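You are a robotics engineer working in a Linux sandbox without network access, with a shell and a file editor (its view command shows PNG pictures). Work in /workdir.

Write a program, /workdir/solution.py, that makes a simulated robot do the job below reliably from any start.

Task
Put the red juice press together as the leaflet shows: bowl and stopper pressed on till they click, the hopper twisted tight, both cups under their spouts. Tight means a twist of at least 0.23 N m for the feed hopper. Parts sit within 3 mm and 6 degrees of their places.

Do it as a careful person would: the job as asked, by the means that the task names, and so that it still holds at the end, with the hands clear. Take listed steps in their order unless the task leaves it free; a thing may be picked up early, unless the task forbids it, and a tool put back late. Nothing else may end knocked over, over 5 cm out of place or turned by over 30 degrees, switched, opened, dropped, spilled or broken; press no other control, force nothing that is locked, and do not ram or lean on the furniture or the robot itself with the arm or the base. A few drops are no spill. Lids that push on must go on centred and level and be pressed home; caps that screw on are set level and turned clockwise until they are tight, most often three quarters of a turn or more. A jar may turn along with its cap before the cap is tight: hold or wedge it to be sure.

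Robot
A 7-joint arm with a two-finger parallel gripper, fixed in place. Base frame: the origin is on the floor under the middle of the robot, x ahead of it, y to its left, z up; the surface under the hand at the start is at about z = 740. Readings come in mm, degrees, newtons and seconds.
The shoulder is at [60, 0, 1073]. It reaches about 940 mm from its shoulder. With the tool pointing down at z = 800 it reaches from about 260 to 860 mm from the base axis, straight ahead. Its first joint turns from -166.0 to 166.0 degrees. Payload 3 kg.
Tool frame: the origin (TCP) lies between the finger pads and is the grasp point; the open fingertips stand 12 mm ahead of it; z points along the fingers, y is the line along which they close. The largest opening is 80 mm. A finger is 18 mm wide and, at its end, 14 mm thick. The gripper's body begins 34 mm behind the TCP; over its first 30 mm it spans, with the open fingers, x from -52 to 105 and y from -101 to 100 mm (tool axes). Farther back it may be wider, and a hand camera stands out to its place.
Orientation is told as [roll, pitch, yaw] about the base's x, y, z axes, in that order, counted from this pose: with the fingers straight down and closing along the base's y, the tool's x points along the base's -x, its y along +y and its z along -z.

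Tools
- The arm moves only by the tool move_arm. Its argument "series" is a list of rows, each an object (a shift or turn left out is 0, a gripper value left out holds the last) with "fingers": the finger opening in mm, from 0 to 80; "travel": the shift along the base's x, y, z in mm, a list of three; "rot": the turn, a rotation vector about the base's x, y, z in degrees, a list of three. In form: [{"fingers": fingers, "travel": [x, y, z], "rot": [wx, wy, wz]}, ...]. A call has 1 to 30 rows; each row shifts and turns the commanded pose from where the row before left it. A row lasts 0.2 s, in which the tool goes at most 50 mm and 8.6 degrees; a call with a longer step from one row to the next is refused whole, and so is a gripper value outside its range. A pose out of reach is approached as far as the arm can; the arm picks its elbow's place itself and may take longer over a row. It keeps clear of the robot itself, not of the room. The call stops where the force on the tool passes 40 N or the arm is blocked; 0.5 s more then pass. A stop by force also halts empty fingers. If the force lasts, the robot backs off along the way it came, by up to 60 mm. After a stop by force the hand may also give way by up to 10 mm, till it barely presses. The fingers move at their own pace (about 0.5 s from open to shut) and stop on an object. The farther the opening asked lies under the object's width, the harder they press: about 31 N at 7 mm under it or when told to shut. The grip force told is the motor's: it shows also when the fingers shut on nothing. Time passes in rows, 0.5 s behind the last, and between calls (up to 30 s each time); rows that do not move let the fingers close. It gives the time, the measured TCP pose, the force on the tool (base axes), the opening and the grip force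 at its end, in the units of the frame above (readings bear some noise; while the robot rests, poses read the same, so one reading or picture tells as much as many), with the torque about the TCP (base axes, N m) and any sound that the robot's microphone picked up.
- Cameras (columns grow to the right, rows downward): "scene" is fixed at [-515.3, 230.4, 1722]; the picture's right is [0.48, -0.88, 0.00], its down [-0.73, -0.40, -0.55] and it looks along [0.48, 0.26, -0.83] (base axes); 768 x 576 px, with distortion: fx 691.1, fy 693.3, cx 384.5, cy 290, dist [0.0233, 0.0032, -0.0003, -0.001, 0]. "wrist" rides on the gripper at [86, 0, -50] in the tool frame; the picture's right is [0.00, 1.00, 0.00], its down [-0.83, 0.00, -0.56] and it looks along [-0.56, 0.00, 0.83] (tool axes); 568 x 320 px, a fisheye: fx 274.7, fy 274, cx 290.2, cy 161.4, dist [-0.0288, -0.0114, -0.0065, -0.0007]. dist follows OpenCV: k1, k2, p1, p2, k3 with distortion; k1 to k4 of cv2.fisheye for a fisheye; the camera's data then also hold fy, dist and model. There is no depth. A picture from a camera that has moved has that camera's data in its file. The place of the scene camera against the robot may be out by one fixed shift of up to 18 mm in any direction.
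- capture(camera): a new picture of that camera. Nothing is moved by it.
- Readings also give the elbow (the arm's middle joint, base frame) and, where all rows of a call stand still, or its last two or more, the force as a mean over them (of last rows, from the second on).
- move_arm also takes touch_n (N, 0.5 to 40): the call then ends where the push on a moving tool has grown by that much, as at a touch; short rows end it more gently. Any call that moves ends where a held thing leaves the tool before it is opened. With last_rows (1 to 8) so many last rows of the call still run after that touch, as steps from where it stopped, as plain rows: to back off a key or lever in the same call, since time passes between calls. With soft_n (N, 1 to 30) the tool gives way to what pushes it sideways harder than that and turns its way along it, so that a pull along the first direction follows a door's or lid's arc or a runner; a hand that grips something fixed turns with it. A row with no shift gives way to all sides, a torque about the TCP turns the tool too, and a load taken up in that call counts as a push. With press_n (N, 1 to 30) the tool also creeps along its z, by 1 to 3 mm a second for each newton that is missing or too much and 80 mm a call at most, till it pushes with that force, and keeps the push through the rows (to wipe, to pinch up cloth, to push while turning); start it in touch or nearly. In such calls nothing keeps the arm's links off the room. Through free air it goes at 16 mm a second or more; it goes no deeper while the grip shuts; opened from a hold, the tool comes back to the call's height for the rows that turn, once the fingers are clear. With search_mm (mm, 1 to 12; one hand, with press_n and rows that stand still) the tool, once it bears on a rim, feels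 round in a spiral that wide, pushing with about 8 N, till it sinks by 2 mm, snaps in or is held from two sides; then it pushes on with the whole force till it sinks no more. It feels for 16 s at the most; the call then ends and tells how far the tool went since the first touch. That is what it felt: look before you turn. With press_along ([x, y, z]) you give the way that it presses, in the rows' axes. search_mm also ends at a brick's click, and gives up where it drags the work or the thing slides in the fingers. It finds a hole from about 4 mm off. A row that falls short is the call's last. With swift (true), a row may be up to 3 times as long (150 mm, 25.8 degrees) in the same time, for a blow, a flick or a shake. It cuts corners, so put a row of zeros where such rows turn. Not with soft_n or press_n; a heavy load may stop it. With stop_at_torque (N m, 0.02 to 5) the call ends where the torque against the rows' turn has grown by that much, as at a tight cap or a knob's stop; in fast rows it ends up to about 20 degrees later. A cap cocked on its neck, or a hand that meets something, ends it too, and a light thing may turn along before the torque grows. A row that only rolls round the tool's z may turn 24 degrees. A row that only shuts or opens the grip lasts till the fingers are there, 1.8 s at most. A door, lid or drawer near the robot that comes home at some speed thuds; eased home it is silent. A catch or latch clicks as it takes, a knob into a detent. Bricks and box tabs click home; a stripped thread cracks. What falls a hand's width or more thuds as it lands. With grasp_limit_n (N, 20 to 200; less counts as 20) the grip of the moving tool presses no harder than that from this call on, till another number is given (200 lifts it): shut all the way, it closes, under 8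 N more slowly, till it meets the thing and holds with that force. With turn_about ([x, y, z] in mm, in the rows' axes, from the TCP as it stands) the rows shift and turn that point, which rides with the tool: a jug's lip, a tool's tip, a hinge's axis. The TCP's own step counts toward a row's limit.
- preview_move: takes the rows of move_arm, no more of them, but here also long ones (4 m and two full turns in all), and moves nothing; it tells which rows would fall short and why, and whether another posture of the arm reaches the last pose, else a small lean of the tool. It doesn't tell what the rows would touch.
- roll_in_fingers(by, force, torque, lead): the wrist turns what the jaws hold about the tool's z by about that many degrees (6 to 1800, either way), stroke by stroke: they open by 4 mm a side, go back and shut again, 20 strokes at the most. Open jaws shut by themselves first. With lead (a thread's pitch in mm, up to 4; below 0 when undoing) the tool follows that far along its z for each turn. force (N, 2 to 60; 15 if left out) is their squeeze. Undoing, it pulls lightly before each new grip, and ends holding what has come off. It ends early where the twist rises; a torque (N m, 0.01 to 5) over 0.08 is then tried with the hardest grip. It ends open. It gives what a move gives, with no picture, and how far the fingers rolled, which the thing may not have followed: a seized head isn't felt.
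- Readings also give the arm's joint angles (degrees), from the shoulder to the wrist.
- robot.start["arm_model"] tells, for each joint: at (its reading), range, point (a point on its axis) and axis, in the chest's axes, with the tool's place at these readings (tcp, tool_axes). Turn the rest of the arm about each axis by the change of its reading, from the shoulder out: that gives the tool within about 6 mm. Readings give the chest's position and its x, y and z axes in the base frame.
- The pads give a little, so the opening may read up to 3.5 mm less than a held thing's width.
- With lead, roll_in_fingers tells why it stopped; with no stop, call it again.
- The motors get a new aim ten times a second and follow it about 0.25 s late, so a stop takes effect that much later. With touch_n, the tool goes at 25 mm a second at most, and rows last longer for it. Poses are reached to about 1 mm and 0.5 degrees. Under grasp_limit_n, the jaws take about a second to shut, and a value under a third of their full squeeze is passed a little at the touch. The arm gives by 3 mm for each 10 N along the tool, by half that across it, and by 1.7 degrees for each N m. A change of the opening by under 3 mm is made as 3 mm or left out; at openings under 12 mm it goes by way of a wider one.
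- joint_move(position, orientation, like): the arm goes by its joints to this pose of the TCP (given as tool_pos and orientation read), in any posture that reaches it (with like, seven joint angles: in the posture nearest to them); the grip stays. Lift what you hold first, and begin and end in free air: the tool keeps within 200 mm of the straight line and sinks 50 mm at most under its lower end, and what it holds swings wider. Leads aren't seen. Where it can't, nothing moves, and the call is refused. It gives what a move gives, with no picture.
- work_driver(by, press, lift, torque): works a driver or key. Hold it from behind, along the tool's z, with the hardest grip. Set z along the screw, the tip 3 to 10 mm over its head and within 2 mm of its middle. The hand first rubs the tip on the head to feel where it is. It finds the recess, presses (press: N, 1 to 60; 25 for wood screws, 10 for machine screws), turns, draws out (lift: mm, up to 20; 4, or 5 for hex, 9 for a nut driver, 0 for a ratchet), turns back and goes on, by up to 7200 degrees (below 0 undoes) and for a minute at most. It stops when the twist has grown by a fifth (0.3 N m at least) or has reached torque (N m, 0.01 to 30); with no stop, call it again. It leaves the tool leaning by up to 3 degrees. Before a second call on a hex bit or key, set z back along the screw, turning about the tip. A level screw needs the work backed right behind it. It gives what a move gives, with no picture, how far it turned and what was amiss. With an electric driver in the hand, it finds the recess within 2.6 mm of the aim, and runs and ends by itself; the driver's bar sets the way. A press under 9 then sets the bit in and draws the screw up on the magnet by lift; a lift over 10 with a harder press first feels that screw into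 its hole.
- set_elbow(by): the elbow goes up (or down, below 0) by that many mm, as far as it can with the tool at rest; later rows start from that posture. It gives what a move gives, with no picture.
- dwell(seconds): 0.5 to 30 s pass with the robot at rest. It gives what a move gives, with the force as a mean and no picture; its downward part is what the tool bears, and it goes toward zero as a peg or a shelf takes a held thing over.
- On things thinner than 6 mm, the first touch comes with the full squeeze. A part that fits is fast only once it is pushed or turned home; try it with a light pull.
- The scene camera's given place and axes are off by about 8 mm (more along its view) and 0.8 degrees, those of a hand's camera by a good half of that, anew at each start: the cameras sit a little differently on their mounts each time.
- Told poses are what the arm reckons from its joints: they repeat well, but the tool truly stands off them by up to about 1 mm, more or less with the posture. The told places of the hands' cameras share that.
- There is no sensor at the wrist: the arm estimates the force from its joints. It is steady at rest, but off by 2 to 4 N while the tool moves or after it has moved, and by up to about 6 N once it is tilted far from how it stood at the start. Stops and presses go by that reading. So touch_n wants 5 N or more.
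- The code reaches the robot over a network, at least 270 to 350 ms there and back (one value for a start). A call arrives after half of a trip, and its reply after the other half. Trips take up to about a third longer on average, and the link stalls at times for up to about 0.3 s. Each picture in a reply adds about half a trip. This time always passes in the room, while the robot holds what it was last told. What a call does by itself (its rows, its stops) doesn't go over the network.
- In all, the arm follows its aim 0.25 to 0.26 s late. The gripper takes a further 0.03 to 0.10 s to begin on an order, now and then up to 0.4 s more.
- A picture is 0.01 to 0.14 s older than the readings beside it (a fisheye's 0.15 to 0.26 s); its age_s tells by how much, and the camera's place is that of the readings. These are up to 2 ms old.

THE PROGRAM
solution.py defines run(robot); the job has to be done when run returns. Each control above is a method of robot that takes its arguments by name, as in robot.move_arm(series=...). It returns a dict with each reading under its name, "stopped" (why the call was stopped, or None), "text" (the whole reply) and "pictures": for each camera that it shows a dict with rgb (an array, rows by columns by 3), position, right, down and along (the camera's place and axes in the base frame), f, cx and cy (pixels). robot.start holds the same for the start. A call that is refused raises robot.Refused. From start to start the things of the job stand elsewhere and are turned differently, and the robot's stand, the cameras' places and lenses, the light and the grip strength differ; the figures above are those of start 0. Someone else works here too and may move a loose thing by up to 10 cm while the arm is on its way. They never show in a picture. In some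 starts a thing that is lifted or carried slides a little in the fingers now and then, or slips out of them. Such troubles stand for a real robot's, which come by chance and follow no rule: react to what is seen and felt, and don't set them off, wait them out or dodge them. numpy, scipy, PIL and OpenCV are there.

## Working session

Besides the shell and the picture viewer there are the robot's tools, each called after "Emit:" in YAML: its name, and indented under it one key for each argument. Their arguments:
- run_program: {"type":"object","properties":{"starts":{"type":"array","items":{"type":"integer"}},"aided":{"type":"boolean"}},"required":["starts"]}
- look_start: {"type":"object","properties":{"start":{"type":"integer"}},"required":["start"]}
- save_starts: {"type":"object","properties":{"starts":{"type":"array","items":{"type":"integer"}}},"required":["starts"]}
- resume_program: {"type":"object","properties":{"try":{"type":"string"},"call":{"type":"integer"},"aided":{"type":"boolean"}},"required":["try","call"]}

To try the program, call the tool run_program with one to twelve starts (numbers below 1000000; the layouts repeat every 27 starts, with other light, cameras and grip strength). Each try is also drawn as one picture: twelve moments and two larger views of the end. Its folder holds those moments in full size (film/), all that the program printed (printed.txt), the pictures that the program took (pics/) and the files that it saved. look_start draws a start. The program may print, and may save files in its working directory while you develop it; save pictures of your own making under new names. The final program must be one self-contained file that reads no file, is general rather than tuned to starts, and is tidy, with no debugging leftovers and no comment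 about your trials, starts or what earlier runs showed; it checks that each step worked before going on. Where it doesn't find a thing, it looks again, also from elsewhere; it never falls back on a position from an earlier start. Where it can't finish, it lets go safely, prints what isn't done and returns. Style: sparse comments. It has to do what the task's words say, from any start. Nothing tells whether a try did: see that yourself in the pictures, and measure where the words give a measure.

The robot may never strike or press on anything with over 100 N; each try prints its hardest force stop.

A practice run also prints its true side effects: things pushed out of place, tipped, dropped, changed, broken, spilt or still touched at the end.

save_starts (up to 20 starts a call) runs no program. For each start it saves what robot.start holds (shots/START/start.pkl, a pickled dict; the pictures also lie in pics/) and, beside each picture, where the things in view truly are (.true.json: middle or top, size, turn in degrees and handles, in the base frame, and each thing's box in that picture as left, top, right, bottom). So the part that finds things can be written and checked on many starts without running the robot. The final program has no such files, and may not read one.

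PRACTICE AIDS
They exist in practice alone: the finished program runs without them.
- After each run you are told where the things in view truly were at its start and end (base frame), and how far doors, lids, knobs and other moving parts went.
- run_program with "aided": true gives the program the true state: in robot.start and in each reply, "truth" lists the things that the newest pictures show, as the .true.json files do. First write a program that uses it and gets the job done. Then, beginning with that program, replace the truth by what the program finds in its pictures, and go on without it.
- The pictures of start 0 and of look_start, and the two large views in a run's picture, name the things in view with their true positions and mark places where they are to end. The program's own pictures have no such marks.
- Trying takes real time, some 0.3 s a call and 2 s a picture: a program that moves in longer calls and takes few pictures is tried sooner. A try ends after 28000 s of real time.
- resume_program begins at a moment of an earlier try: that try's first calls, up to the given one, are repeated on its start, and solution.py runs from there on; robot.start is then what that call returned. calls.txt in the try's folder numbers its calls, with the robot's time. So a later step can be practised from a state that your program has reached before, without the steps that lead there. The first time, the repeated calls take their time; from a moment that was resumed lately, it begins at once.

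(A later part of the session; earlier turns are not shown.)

View /workdir/dev/sheet0.png

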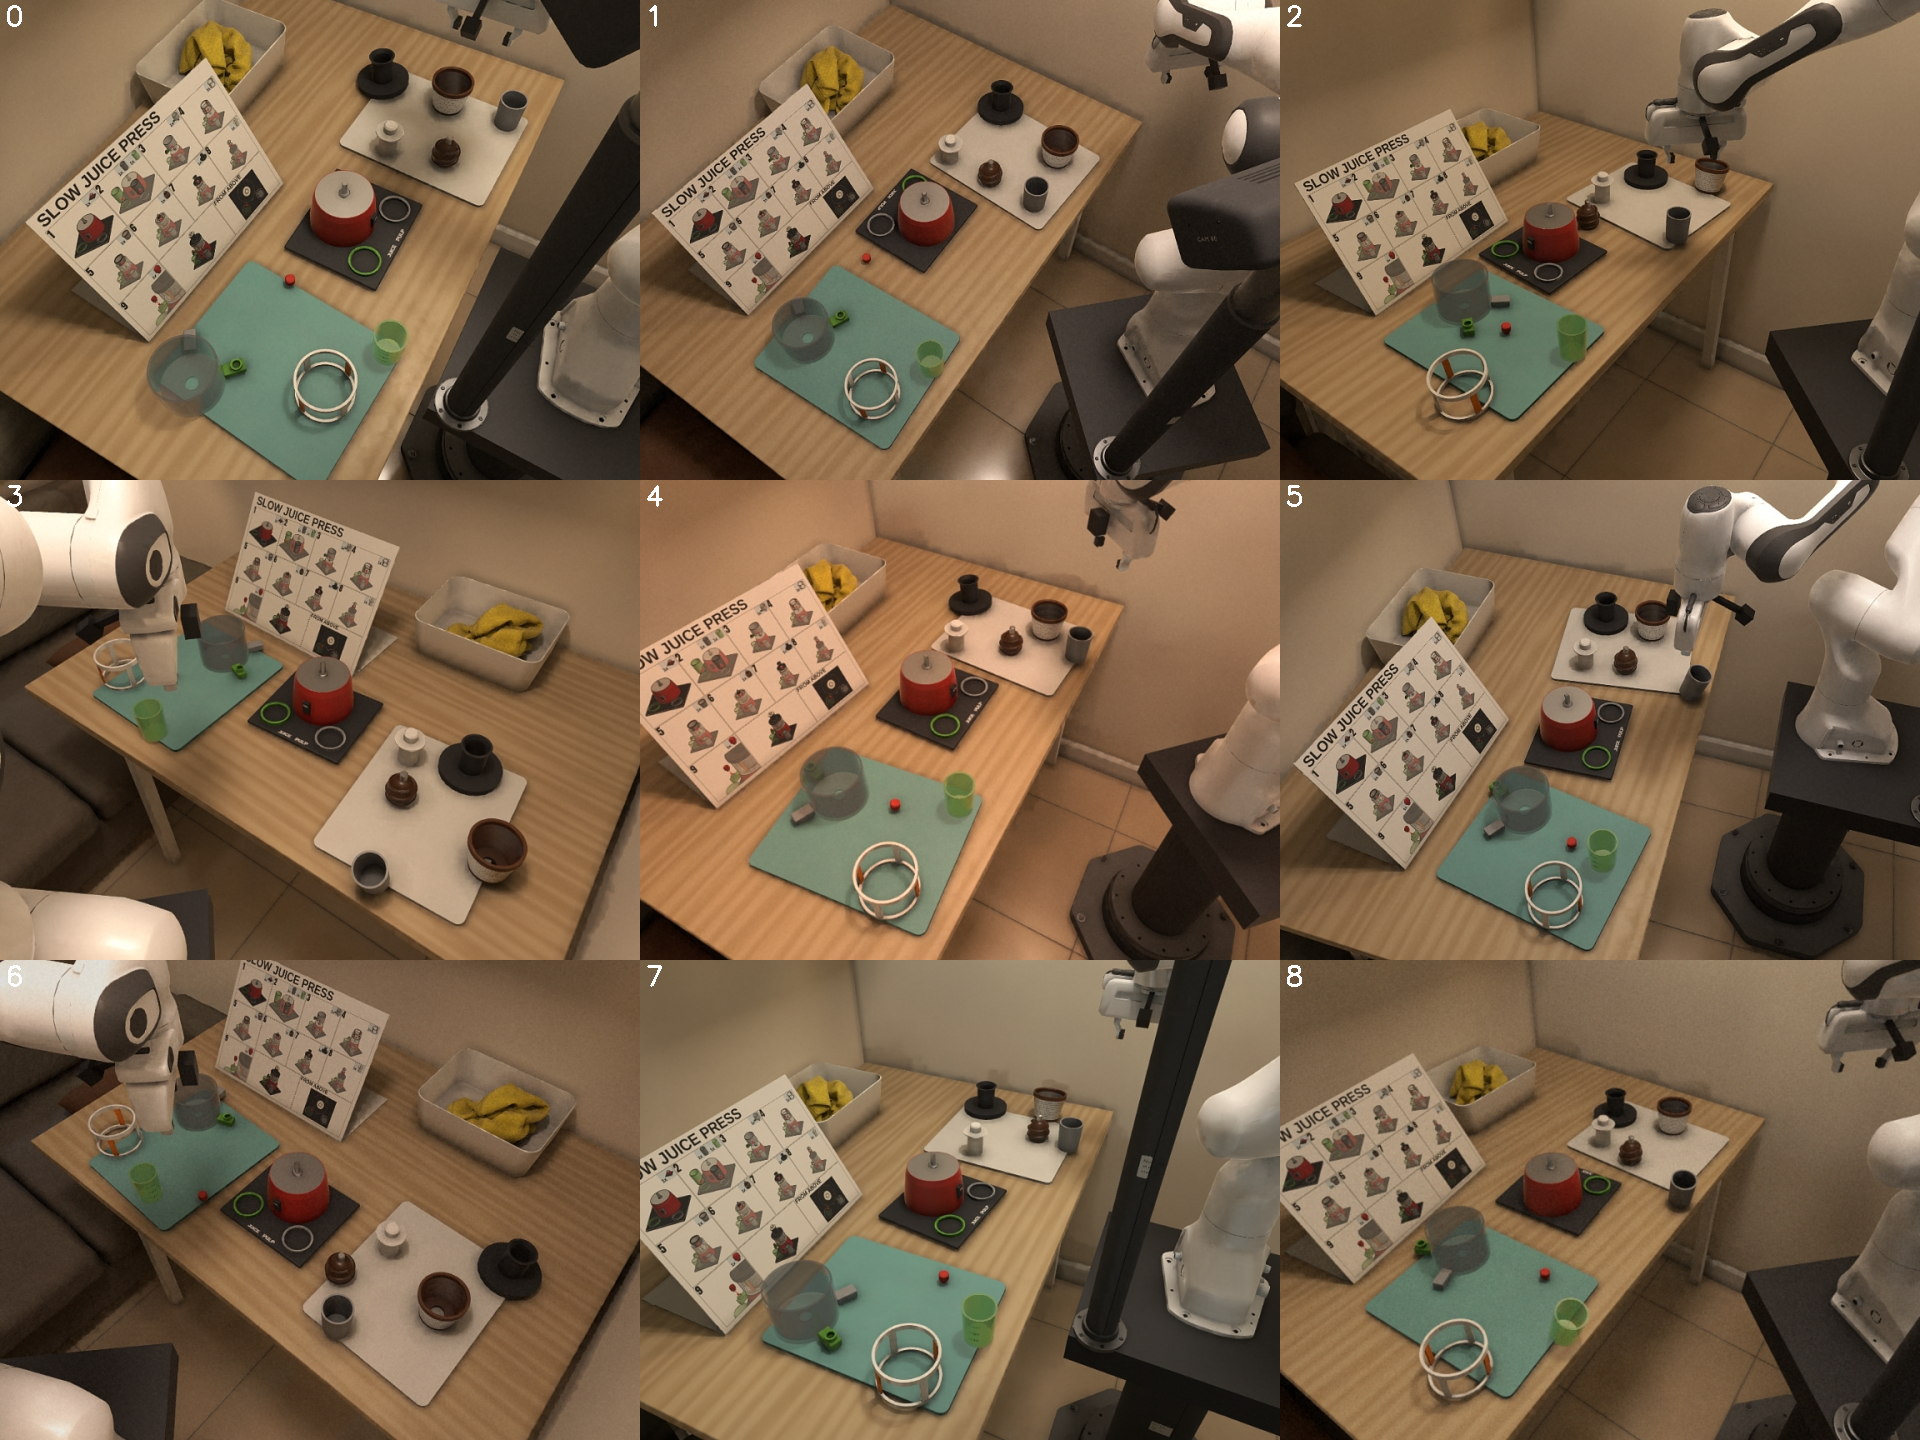

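View /workdir/dev/sheet1.png

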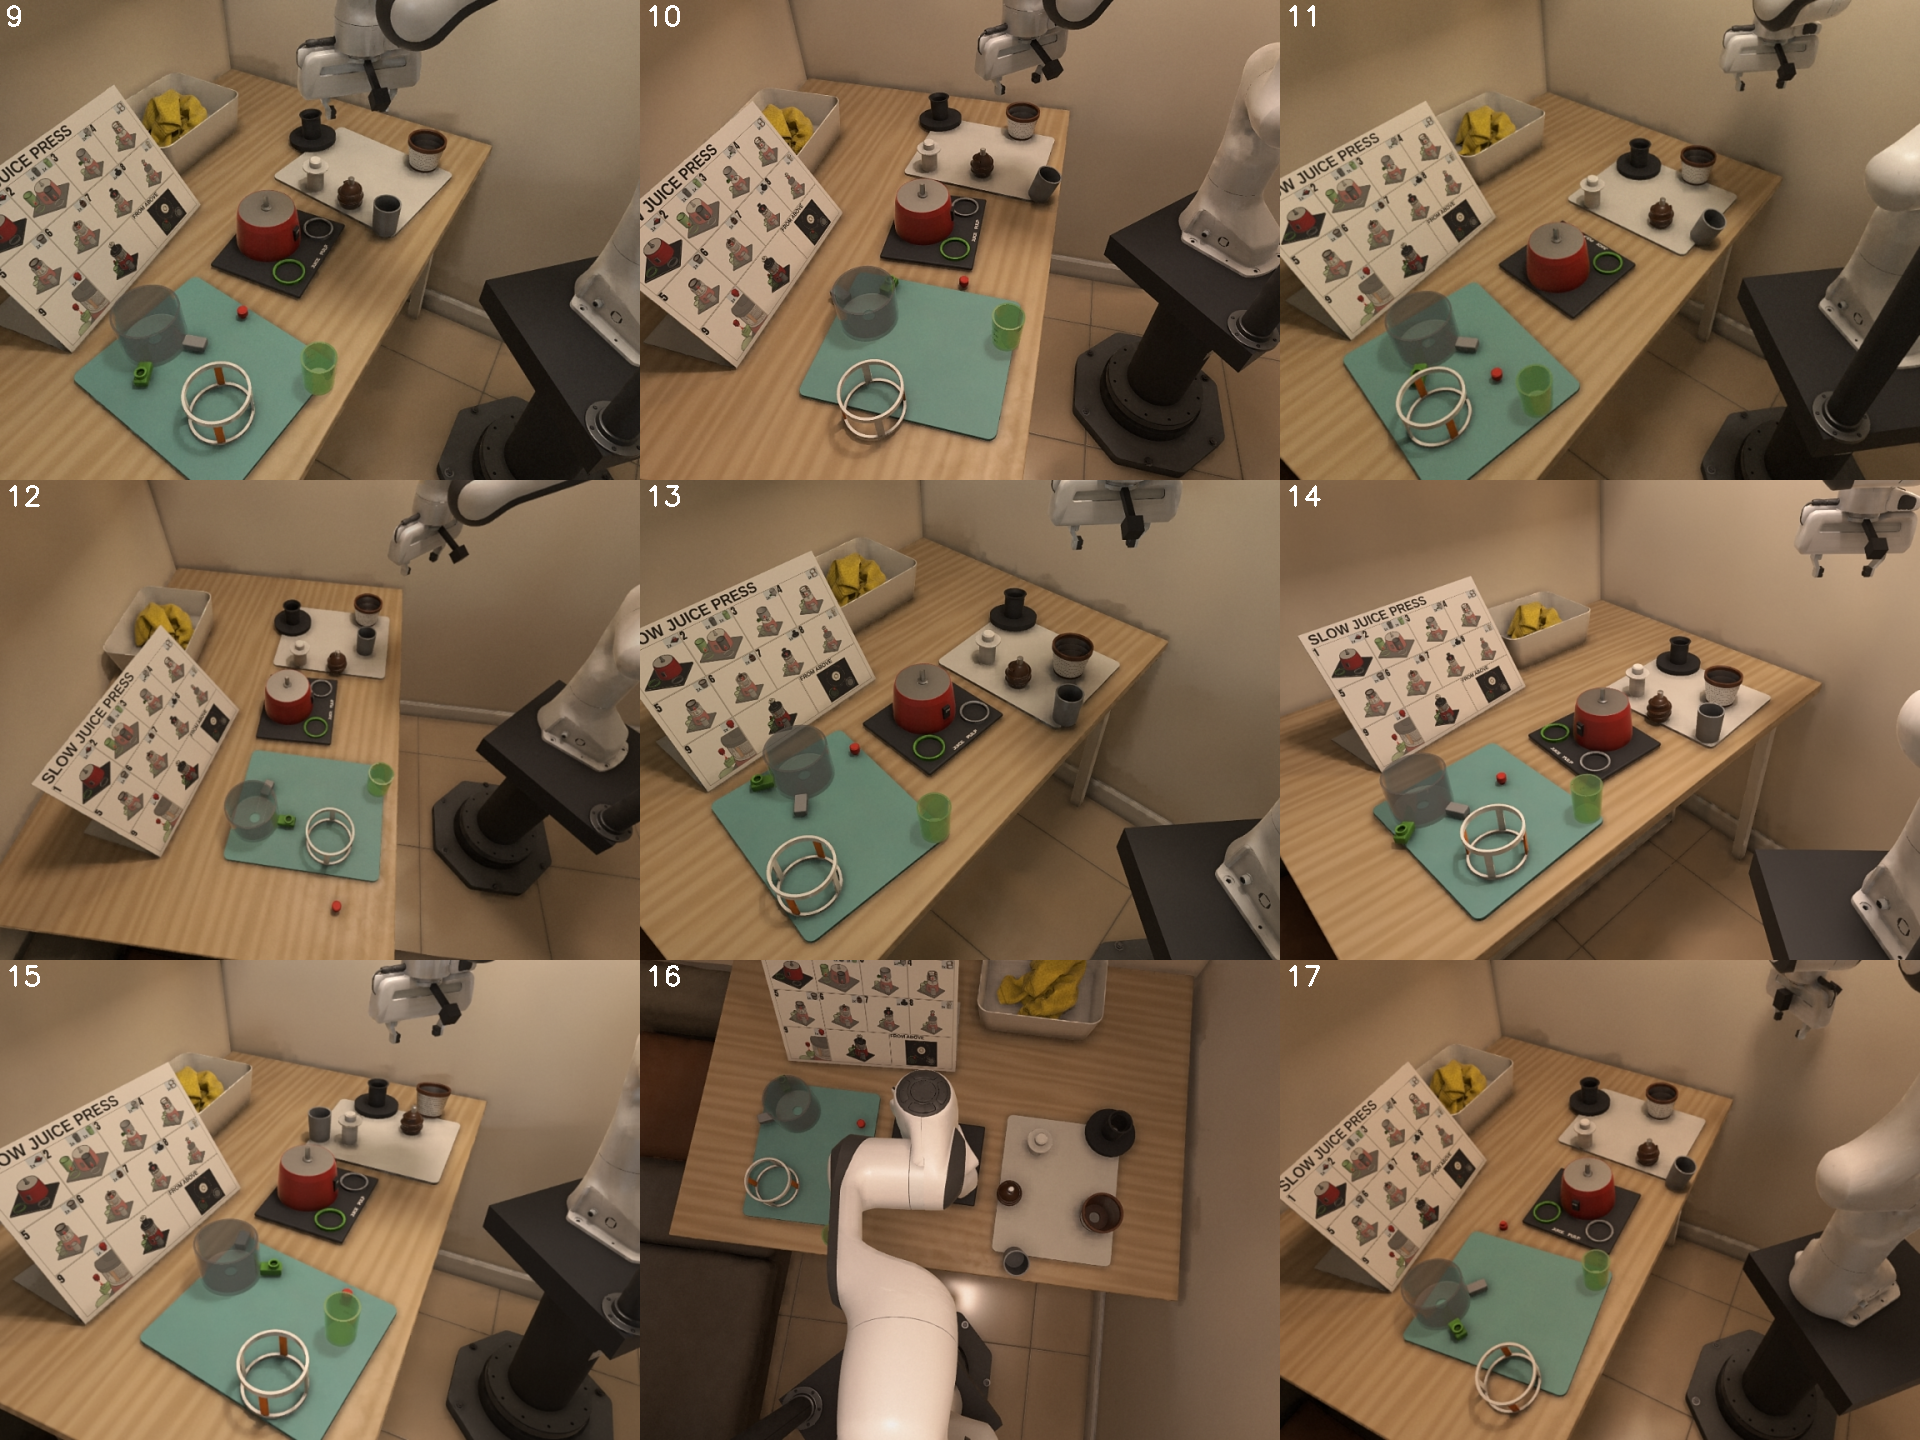

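View /workdir/dev/sheet2.png

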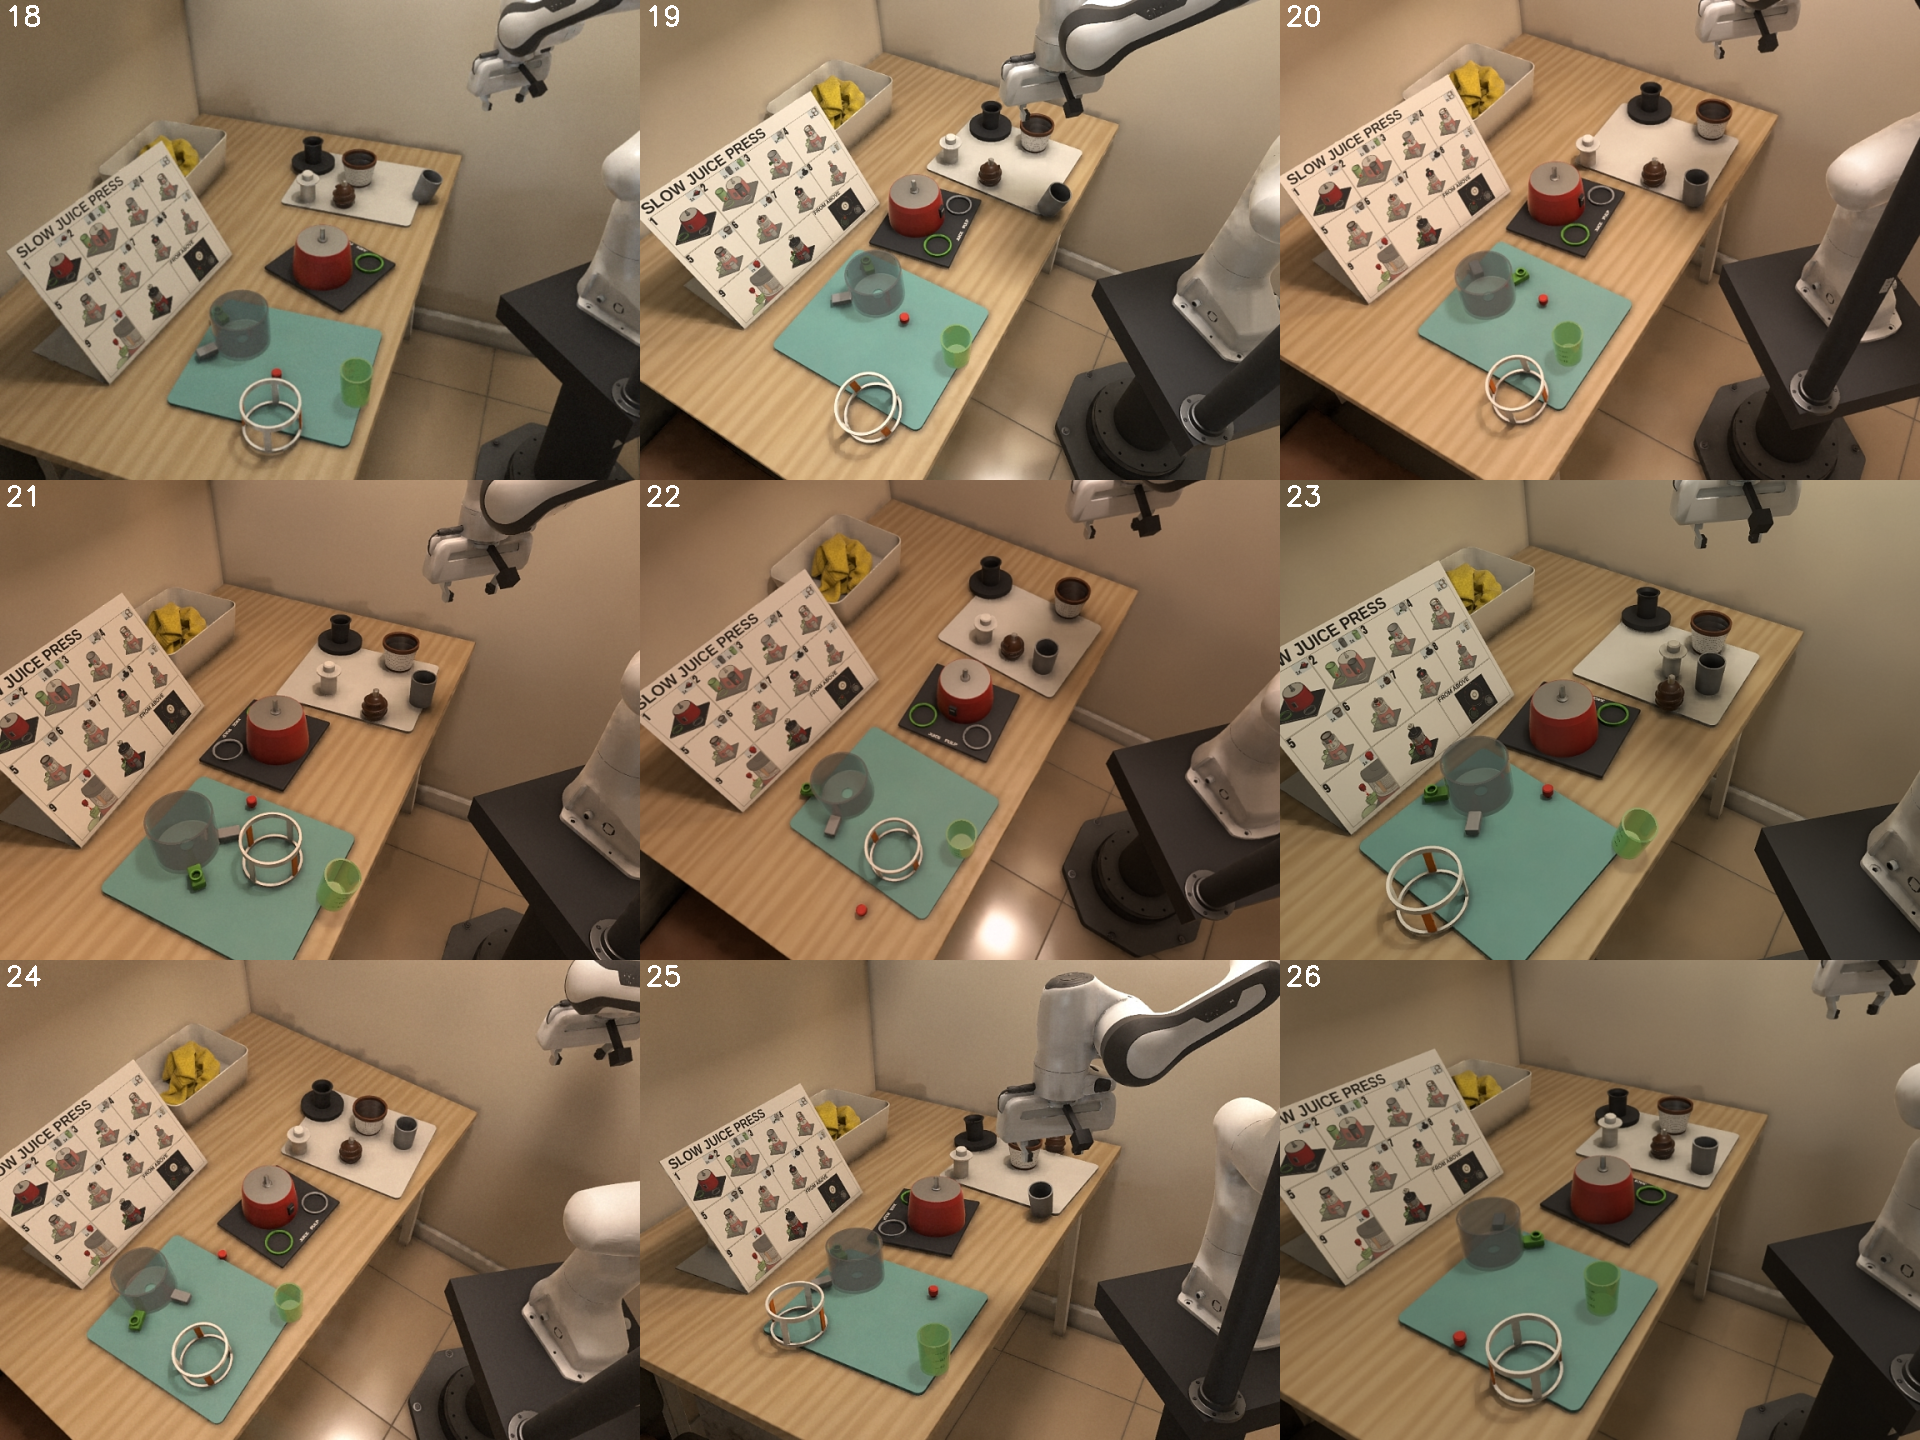

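```bash
cd /workdir && cat > dev/geo.py <<'E'
import numpy as np, cv2, json, pickle
from scipy.spatial.transform import Rotation as Rot
R0=np.diag([-1.,1,-1])
def axes(c):
    M=np.array([c['right'],c['down'],c['along']],float)
    u,_,v=np.linalg.svd(M); return u@v
def K(c): return np.array([[c['f'],0,c['cx']],[0,c.get('fy',c['f']),c['cy']],[0,0,1.]])
def project(c,P):
    P=np.asarray(P,float); q=(P.reshape(-1,3)-np.array(c['position']))@axes(c).T
    d=np.array(c['dist'],float)
    if c['model']=='fisheye':
        r=np.hypot(q[:,0],q[:,1])+1e-9; t=np.arctan2(r,q[:,2]); t2=t*t
        s=t*(1+t2*(d[0]+t2*(d[1]+t2*(d[2]+t2*d[3]))))/r
        x,y=q[:,0]*s,q[:,1]*s
    else:
        x,y=q[:,0]/q[:,2],q[:,1]/q[:,2]; r2=x*x+y*y; k=1+r2*(d[0]+r2*(d[1]+r2*d[4]))
        x,y=x*k+2*d[2]*x*y+d[3]*(r2+2*x*x),y*k+d[2]*(r2+2*y*y)+2*d[3]*x*y
    return np.stack([c['f']*x+c['cx'],c['fy']*y+c['cy']],-1).reshape(P.shape[:-1]+(2,))
def rays(c,uv):
    uv=np.asarray(uv,float); p=uv.reshape(-1,1,2); d=np.array(c['dist'],float)
    n=(cv2.fisheye.undistortPoints(p,K(c),d) if c['model']=='fisheye' else cv2.undistortPoints(p,K(c),d)).reshape(-1,2)
    v=np.c_[n,np.ones(len(n))]@axes(c); v/=np.linalg.norm(v,axis=1)[:,None]
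    return v.reshape(uv.shape[:-1]+(3,))
def onz(c,uv,z):
    v=rays(c,uv); o=np.array(c['position']); return o+v*((z-o[2])/v[...,2])[...,None]
def load(p):
    c=json.load(open(p[:-4]+'.json')); c['rgb']=cv2.imread(p)[...,::-1].copy(); return c
E
python3 -c "
import sys; sys.path.insert(0,'dev')
from geo import *
c=load('shots/0/pics/000_scene.png')
print(onz(c,[[178,410],[338,232],[88,345],[676,97],[455,575],[0,300],[165,88],[342,30]],740))
for z in (900,950,1000,1050): print(z,onz(c,[[31,266],[248,70]],z))
"

```

```text
[[-288.21579347  713.31938996  740.        ]
 [ 124.01877395  675.81068526  740.        ]
 [-267.47041358  910.17002993  740.        ]
 [ 764.77752922  241.17705434  740.        ]
 [-299.20678875  241.14940912  740.        ]
 [-271.76032355 1096.79008224  740.        ]
 [ 277.8477223  1188.8616254   740.        ]
 [ 623.30569195  962.4809788   740.        ]]
900 [[-247.58288254  960.40793579  900.        ]
 [ 258.43743669  933.13677091  900.        ]]
950 [[-263.86737873  916.00356014  950.        ]
 [ 211.37311572  890.39122523  950.        ]]
1000 [[-280.15187493  871.59918448 1000.        ]
 [ 164.30879476  847.64567956 1000.        ]]
1050 [[-296.43637112  827.19480882 1050.        ]
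 [ 117.24447379  804.90013388 1050.        ]]
```

```bash
cd /workdir && cat > dev/mv.py <<'E'
import numpy as np
from scipy.spatial.transform import Rotation as Rot
R0=np.diag([-1.,1,-1])
def ori(r): return Rot.from_euler('xyz',r['orientation'],degrees=True).as_matrix()@R0
def down(yaw,lean=0): return Rot.from_euler('z',yaw,degrees=True).as_matrix()@Rot.from_euler('y',-lean,degrees=True).as_matrix()@R0
class Arm:
    def __init__(s,robot):
        s.r=robot; s.last=robot.start; s.p=np.array(s.last['tool_pos']); s.R=ori(s.last)
    def go(s,p,R=None,step=45,fingers=None,**kw):
        R=s.R if R is None else R
        d=np.array(p,float)-s.p; w=Rot.from_matrix(R@s.R.T).as_rotvec(degrees=True)
        n=int(max(1,np.ceil(np.linalg.norm(d)/step),np.ceil(np.linalg.norm(w)/8.4)))
        row={'travel':list(d/n),'rot':list(w/n)}
        if fingers is not None: row['fingers']=fingers
        while n>0:
            k=min(n,30); n-=k
            s.last=s.r.move_arm(series=[row]*k,**kw)
            if s.last['stopped']: break
        s.p=np.array(s.last['tool_pos']); s.R=ori(s.last)
        print('go',np.round(p,1),'->',s.p,s.last['orientation'],s.last['stopped'],s.last['joint angles'])
        return s.last
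    def look(s,target,dist,yaw,lean):
        R=down(yaw,lean); al=R@np.array([-.56,0,.83])
        s.go(np.array(target)-al*dist-R@np.array([86,0,-50.]),R)
        return s.r.capture(camera='wrist')
E
cat > solution.py <<'E'
import sys,time,os
sys.path.insert(0,'/workdir/dev')
from mv import *
def run(robot):
    print(os.getcwd(), [m for m in dir(robot) if not m.startswith('__')])
    print(robot.start['truth'])
    a=Arm(robot)
    r=a.go([200,450,1100],down(45))
    print(r['text']); print(r.keys(), r['pictures'].keys())
    a.go([0,520,1100],down(85))
    r=a.look([-75,775,880],330,85,27)
    print(r['text']); print(r.keys(), r['pictures'].keys())
    for dx,dz in ((-120,70),(0,70),(120,70),(120,-20),(0,-20),(-120,-20)):
        a.look([-75+dx,775-dx*0.09+dz*0.55,880+dz],190,85,27)
    for dx in (-120,0,120):
        a.look([-75+dx,775-dx*0.09-50,790],215,85,10)
E
```

```text
(no output)
```

Emit:
run_program:
  starts: [0]
  aided: true

```text
start 0: the program ran to its end; ended at 26 s after 22 calls; force stops 0; side effects: none; picture: runs/004_start0/film.png
truly, at the start (base frame, mm): juicer motor middle [65.0, 488.0, 804.0], turned 0.0 degrees; juice cup middle [-143.0, 318.0, 784.0], turned -90.0 degrees; pulp cup middle [472.0, 318.0, 784.0], turned 161.0 degrees; wiper cage middle [-259.0, 378.0, 782.0], turned 67.0 degrees; strainer basket middle [460.0, 453.0, 785.0], turned -175.0 degrees; auger middle [308.0, 397.0, 784.0], turned 94.0 degrees; pusher middle [273.0, 516.0, 788.0], turned -91.0 degrees; juicing bowl middle [-344.0, 583.0, 789.0], turned 87.0 degrees; feed hopper middle [457.0, 620.0, 785.0], turned -53.0 degrees; spout stopper middle [-109.0, 535.0, 759.0], turned 116.0 degrees; white draining board middle [374.0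, 447.0, 744.0], turned -2.0 degrees
truly, at the end (base frame, mm): juicer motor middle [65.0, 488.0, 804.0], turned 0.0 degrees; juice cup middle [-143.0, 318.0, 784.0], turned -90.0 degrees; pulp cup middle [472.0, 318.0, 784.0], turned 161.0 degrees; wiper cage middle [-259.0, 378.0, 782.0], turned 67.0 degrees; strainer basket middle [460.0, 453.0, 785.0], turned -175.0 degrees; auger middle [308.0, 397.0, 784.0], turned 94.0 degrees; pusher middle [273.0, 516.0, 788.0], turned -91.0 degrees; juicing bowl middle [-344.0, 583.0, 789.0], turned 87.0 degrees; feed hopper middle [457.0, 620.0, 785.0], turned -53.0 degrees; spout stopper middle [-109.0, 535.0, 759.0], turned 116.0 degrees; juicer leaflet middle [-114.0, 779.0, 873.0], turned -4.0 degrees; teal draining board middle [-252.0, 472.0, 744.0], turned -4.0 degrees; wash basket middle [280.0, 962.0, 790.0], turned 0.0 degrees; yellow football shirt middle [299.0, 974.0, 780.0], its own corners (two of the hem, then the upper outer ends) [[359.0, 1000.0, 745.0], [308.0, 953.0, 745.0], [191.0, 986.0, 745.0], [274.0, 1014.0, 745.0]], the middle of its top edge [283.0, 993.0, 823.0], 16% lying open; white draining board middle [374.0, 447.0, 744.0], turned -2.0 degrees
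ilt': 8, 'foot_top_z': [737.0, 833.0]}, {'name': 'spout stopper', 'centre': [-109.0, 535.0, 759.0], 'size': [19.0, 19.0, 22.0], 'yaw': 116.0, 'tilt': 0, 'foot_top_z': [748.0, 770.0]}, {'name': 'white draining board', 'centre': [374.0, 447.0, 744.0], 'size': [280.0, 340.0, 8.0], 'yaw': -2.0, 'tilt': 0, 'foot_top_z': [740.0, 748.0]}]
go [ 200  450 1100] -> [ 199.9  450.2 1100.3] [-0.3, 0.0, 45.3] None [65.3, -14.4, 7.0, 130.0, 1.7, 64.4, 26.1]
time: 1.9
tool_pos: [199.9, 450.2, 1100.3]
orientation: [-0.3, 0.0, 45.3]
ft_force: [1.1, 0.3, -0.2]
torque: [-0.01, 0.14, 0.07]
opening: 79.9
grasp_force: 0.1
joint angles: [65.3, -14.4, 7.0, 130.0, 1.7, 64.4, 26.1]
elbow: [50.9, 5.0, 1399.0]
joints allow a turn about the tool's z of: [90.0, -240.0]
chest position: [0.0, -0.1, 1073.0]
chest axes: [[1.0, 0.0, 0.0], [0.0, 1.0, 0.0001], [0.0, -0.0001, 1.0]]
dict_keys(['stopped', 'text', 'time', 'tool_pos', 'orientation', 'ft_force', 'torque', 'opening', 'grasp_force', 'joint angles', 'elbow', "joints allow a turn about the tool's z of", 'chest position', 'chest axes', 'truth', 'pictures']) dict_keys([])
go [   0  520 1100] -> [1.0000e+00 5.2020e+02 1.0999e+03] [0.3, -0.2, 84.7] None [76.2, -5.9, 19.6, 120.7, 2.5, 64.5, 9.9]
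go [ -91.5  586.  1034.6] -> [ -92.5  586.4 1034.4] [0.1, -26.8, 84.9] None [79.2, 3.8, 25.6, 128.4, -25.0, 24.7, 40.1]
taken
dict_keys(['stopped', 'text', 'taken', 'truth', 'pictures']) dict_keys(['wrist'])
go [-200.8  757.5 1036.7] -> [-200.7  757.3 1037. ] [0.0, -26.5, 84.9] None [95.6, 38.5, 20.4, 77.2, -33.3, 45.6, 43.7]
go [ -80.8  746.7 1036.7] -> [ -81.4  746.7 1036.9] [-0.1, -27.5, 85.0] None [83.3, 29.5, 21.4, 92.9, -30.2, 35.8, 35.8]
go [  39.2  735.9 1036.7] -> [  39.9  736.2 1036. ] [0.1, -27.1, 85.1] None [70.3, 25.4, 23.8, 100.3, -23.7, 30.8, 22.2]
go [ 39.2 686.4 946.7] -> [ 39.1 686.8 947. ] [0.1, -27.1, 85.2] None [72.5, 25.2, 18.4, 114.1, -31.3, 16.8, 30.3]
go [-80.8 697.2 946.7] -> [-80.2 697.3 946.1] [-0.3, -26.7, 85.1] None [86.4, 28.6, 15.5, 106.9, -36.5, 23.2, 44.4]
go [-200.8  708.   946.7] -> [-200.5  707.8  947.4] [0.0, -27.0, 84.8] None [98.0, 35.4, 15.0, 94.6, -38.9, 31.3, 53.9]
go [-199.9  679.8  910.5] -> [-201.   679.2  911.1] [0.0, -10.1, 85.1] None [92.9, 39.6, 22.8, 90.5, -26.3, 45.7, 42.0]
go [-79.9 669.  910.5] -> [-79.4 668.8 909.6] [0.2, -10.2, 85.2] None [80.7, 32.2, 23.5, 103.5, -23.9, 38.8, 32.3]
go [ 40.1 658.2 910.5] -> [ 38.8 659.1 911.3] [0.0, -10.2, 85.0] None [69.3, 28.2, 23.9, 109.9, -20.7, 35.4, 20.7]
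```

```bash
cd /workdir; ls -R runs/004_start0; head -c 600 runs/004_start0/printed.txt; cat runs/004_start0/calls.txt | head; python3 -c "
import cv2,glob,numpy as np
f=sorted(glob.glob('runs/004_start0/pics/*wrist.png'))[1:]
print(f)
ims=[cv2.imread(x) for x in f]
cv2.imwrite('dev/a.png',cv2.resize(ims[0],None,fx=3,fy=3,interpolation=cv2.INTER_CUBIC))
cv2.imwrite('dev/b.png',np.vstack([np.hstack(ims[1:4]),np.hstack(ims[4:7][::-1]),np.hstack(ims[7:10])]))
"
```

```text
runs/004_start0:
calls.txt
film
film.png
pics
printed.txt
solution.py

runs/004_start0/film:
00_0s.png
01_0s.png
02_7s.png
03_7s.png
04_12s.png
05_12s.png
06_18s.png
07_18s.png
08_24s.png
09_24s.png
10_26s.png
11_26s.png

runs/004_start0/pics:
000_scene.json
000_scene.png
000_wrist.json
000_wrist.png
005_wrist.json
005_wrist.png
007_wrist.json
007_wrist.png
009_wrist.json
009_wrist.png
012_wrist.json
012_wrist.png
014_wrist.json
014_wrist.png
017_wrist.json
017_wrist.png
019_wrist.json
019_wrist.png
021_wrist.json
021_wrist.png
024_wrist.json
024_wrist.png
026_wrist.json
026_wrist.png
/workdir/runs/004_start0 ['Refused', '_answer', '_n', 'start']
[{'name': 'juicer motor', 'centre': [65.0, 488.0, 804.0], 'size': [224.0, 200.0, 129.0], 'yaw': 0.0, 'tilt': 0, 'foot_top_z': [740.0, 869.0]}, {'name': 'juice cup', 'centre': [-143.0, 318.0, 784.0], 'size': [58.0, 58.0, 72.0], 'yaw': -90.0, 'tilt': 0, 'foot_top_z': [748.0, 820.0]}, {'name': 'pulp cup', 'centre': [472.0, 318.0, 784.0], 'size': [58.0, 58.0, 72.0], 'yaw': 161.0, 'tilt': 0, 'foot_top_z': [748.0, 820.0]}, {'name': 'wiper cage', 'centre': [-259.0, 378.0, 782.0], 'size': [102.0, 102.0, 68.0], 'yaw': 67.0, 'tilt': 0, 'foot1 1.9 s move_arm
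2 4.4 s move_arm
3 6.9 s move_arm
4 7.2 s capture
5 9.1 s move_arm
6 9.4 s capture
7 11.7 s move_arm
8 12.0 s capture
9 13.7 s move_arm
10 14.0 s capture
['runs/004_start0/pics/005_wrist.png', 'runs/004_start0/pics/007_wrist.png', 'runs/004_start0/pics/009_wrist.png', 'runs/004_start0/pics/012_wrist.png', 'runs/004_start0/pics/014_wrist.png', 'runs/004_start0/pics/017_wrist.png', 'runs/004_start0/pics/019_wrist.png', 'runs/004_start0/pics/021_wrist.png', 'runs/004_start0/pics/024_wrist.png', 'runs/004_start0/pics/026_wrist.png']
```

View /workdir/dev/a.png

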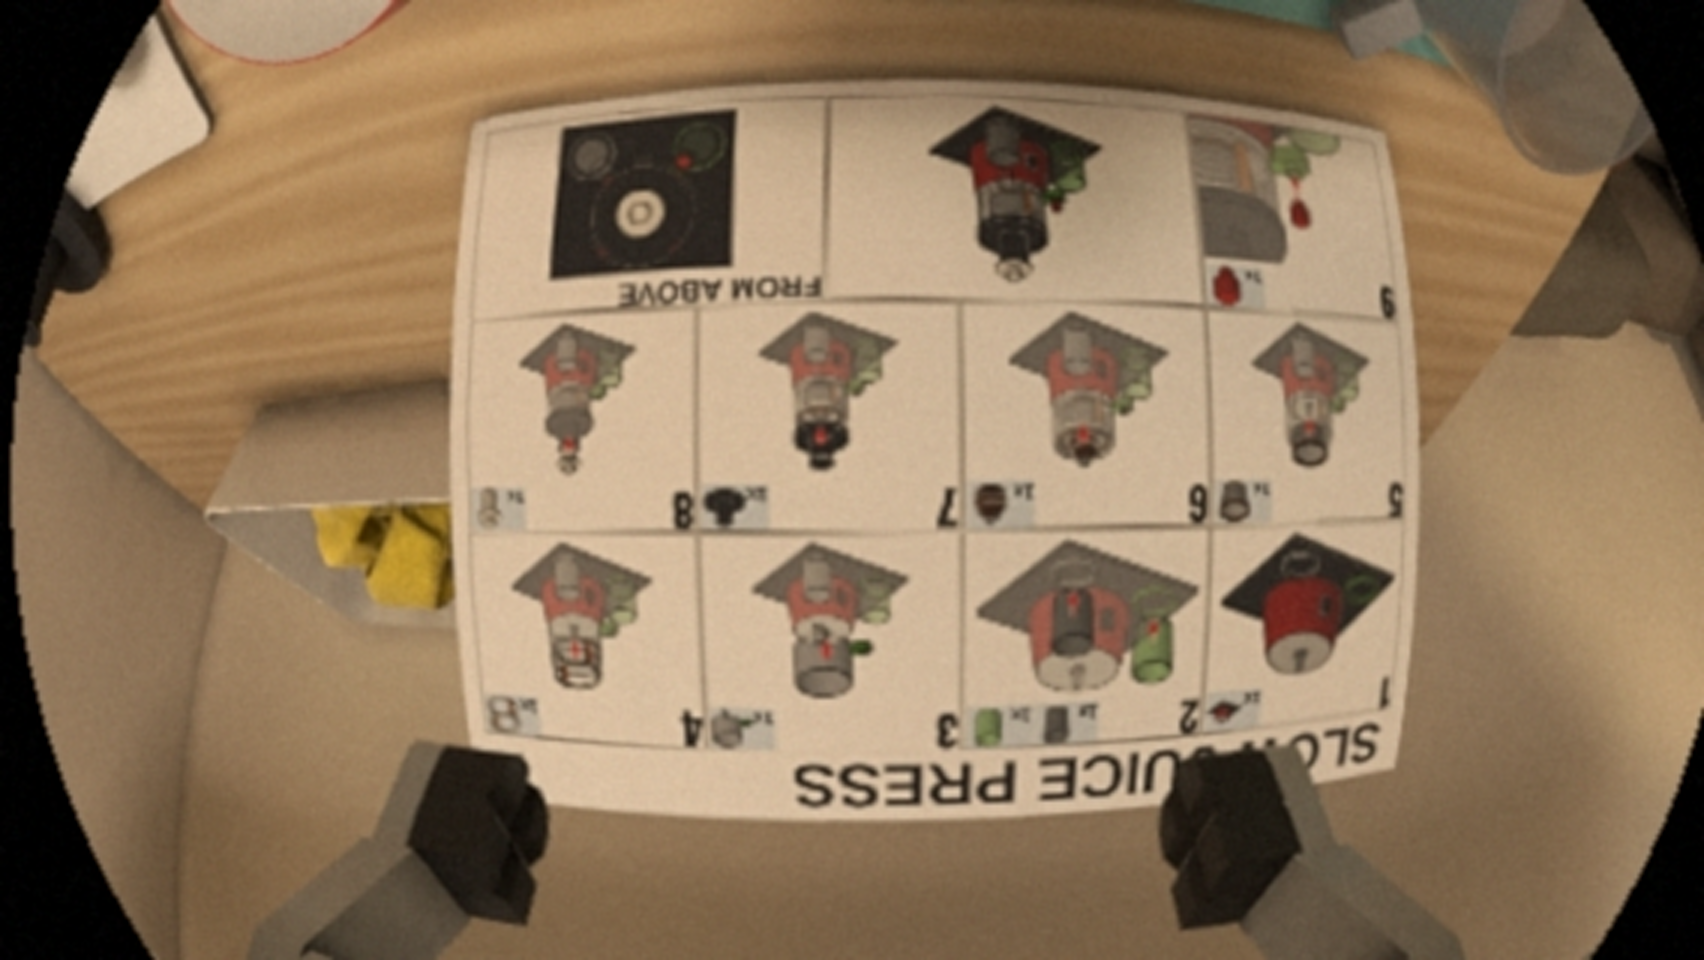

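View /workdir/dev/b.png

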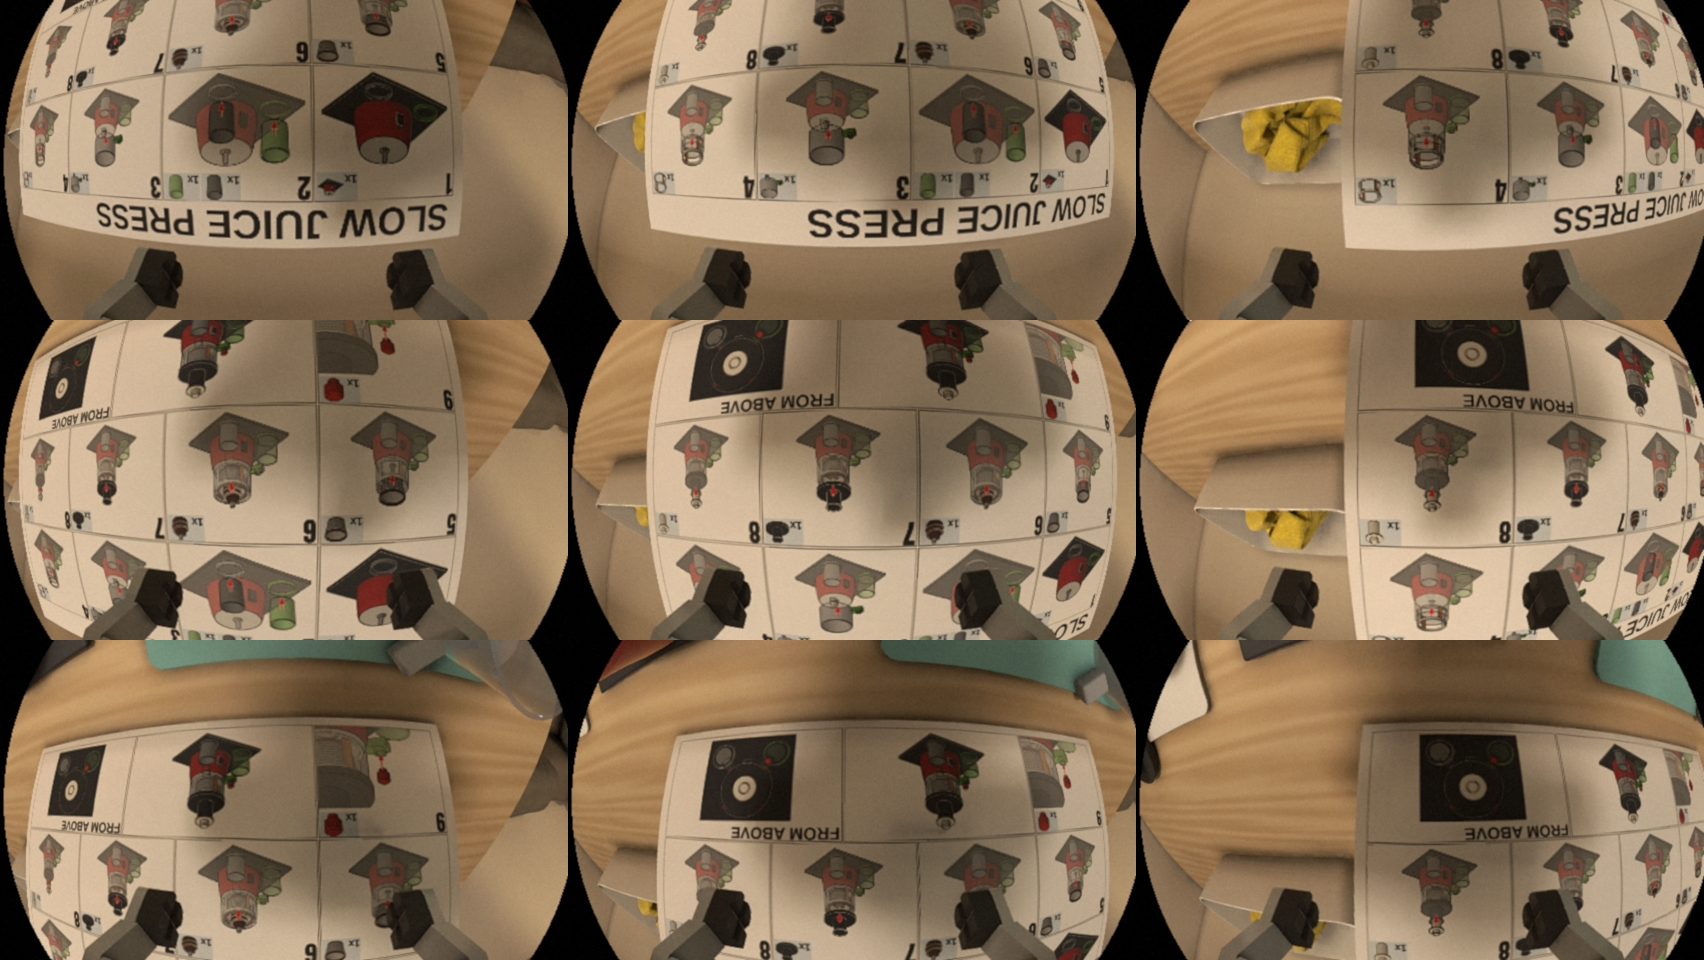

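View /workdir/runs/004_start0/film.png

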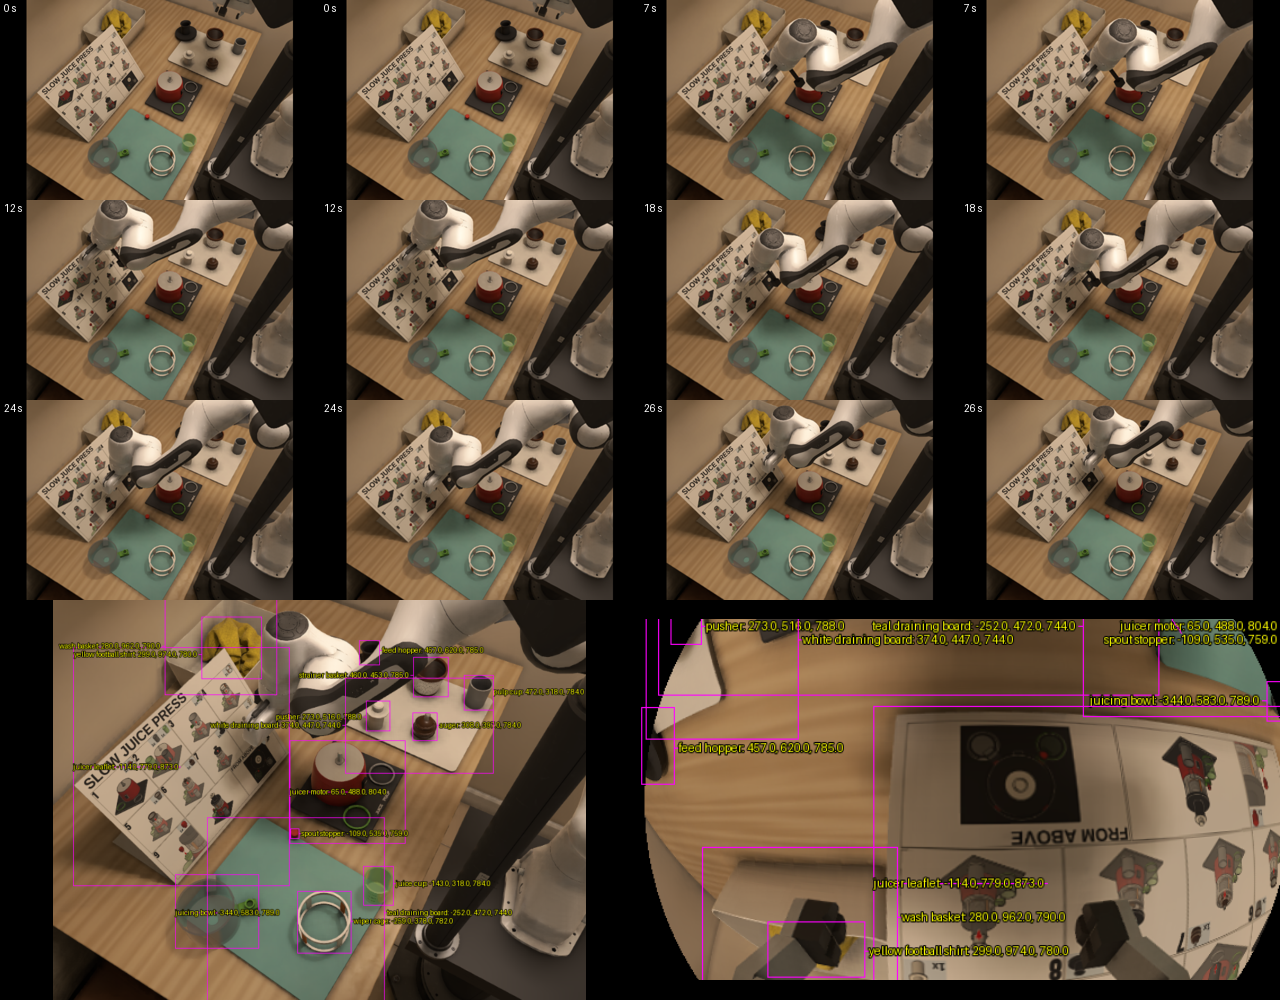

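```bash
cd /workdir && python3 -c "
import cv2,glob,numpy as np
f=sorted(glob.glob('runs/004_start0/pics/*wrist.png'))[1:]
ims=[cv2.imread(x) for x in f]
def c(i,x0,y0,w=150,h=140): return cv2.resize(ims[i][y0:y0+h,x0:x0+w][::-1,::-1],(450,420),interpolation=cv2.INTER_LANCZOS4)
t=[c(1,160,60),c(2,190,60),c(3,215,60),c(4,315,85),c(4,160,85),c(5,190,85),c(6,215,85),c(7,305,70),c(7,150,70),c(8,290,70),c(9,260,70),c(8,110,70)]
im=np.vstack([np.hstack(t[i*4:i*4+4]) for i in range(3)])
cv2.imwrite('dev/a.png',np.clip(im*1.4,0,255))
"
cat > solution.py <<'E'
import sys,time,os
sys.path.insert(0,'/workdir/dev')
from mv import *
def run(robot):
    T={t['name']:np.array(t['centre']) for t in robot.start['truth']}
    a=Arm(robot)
    def views(p,yaws,dist=190):
        for i,(y,l) in enumerate(yaws):
            R=down(y,l); al=R@np.array([-.56,0,.83])
            tcp=np.array(p)-al*dist-R@np.array([86,0,-50.])
            if i==0: a.go([a.p[0],a.p[1],1000]); a.go([tcp[0],tcp[1],1000],R)
            a.look(p,dist,y,l)
    views(T['feed hopper'],[(50,0),(50,-30),(100,15),(0,20)])
    views(T['strainer basket'],[(50,0),(50,-30),(0,20)])
    views(T['pulp cup'],[(30,0),(30,-30),(30,20)])
    views(T['auger'],[(50,0),(50,-30),(50,25)])
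    views(T['pusher'],[(60,0),(60,-30),(110,20)])
    a.go([a.p[0],a.p[1],1000])
    views([65,500,850],[(85,0),(85,-30),(85,25),(40,20),(130,20)],220)
    views(T['spout stopper'],[(100,0),(100,-30),(100,20)],140)
    views(T['juice cup'],[(110,0),(110,-30)])
    views(T['wiper cage'],[(120,0),(120,-30),(120,20),(170,20)])
    views(T['juicing bowl'],[(120,0),(120,-30),(120,20),(170,10),(80,10)],210)
E
```

```text
[ WARN:0@0.165] global loadsave.cpp:1063 imwrite_ Unsupported depth image for selected encoder is fallbacked to CV_8U.
```

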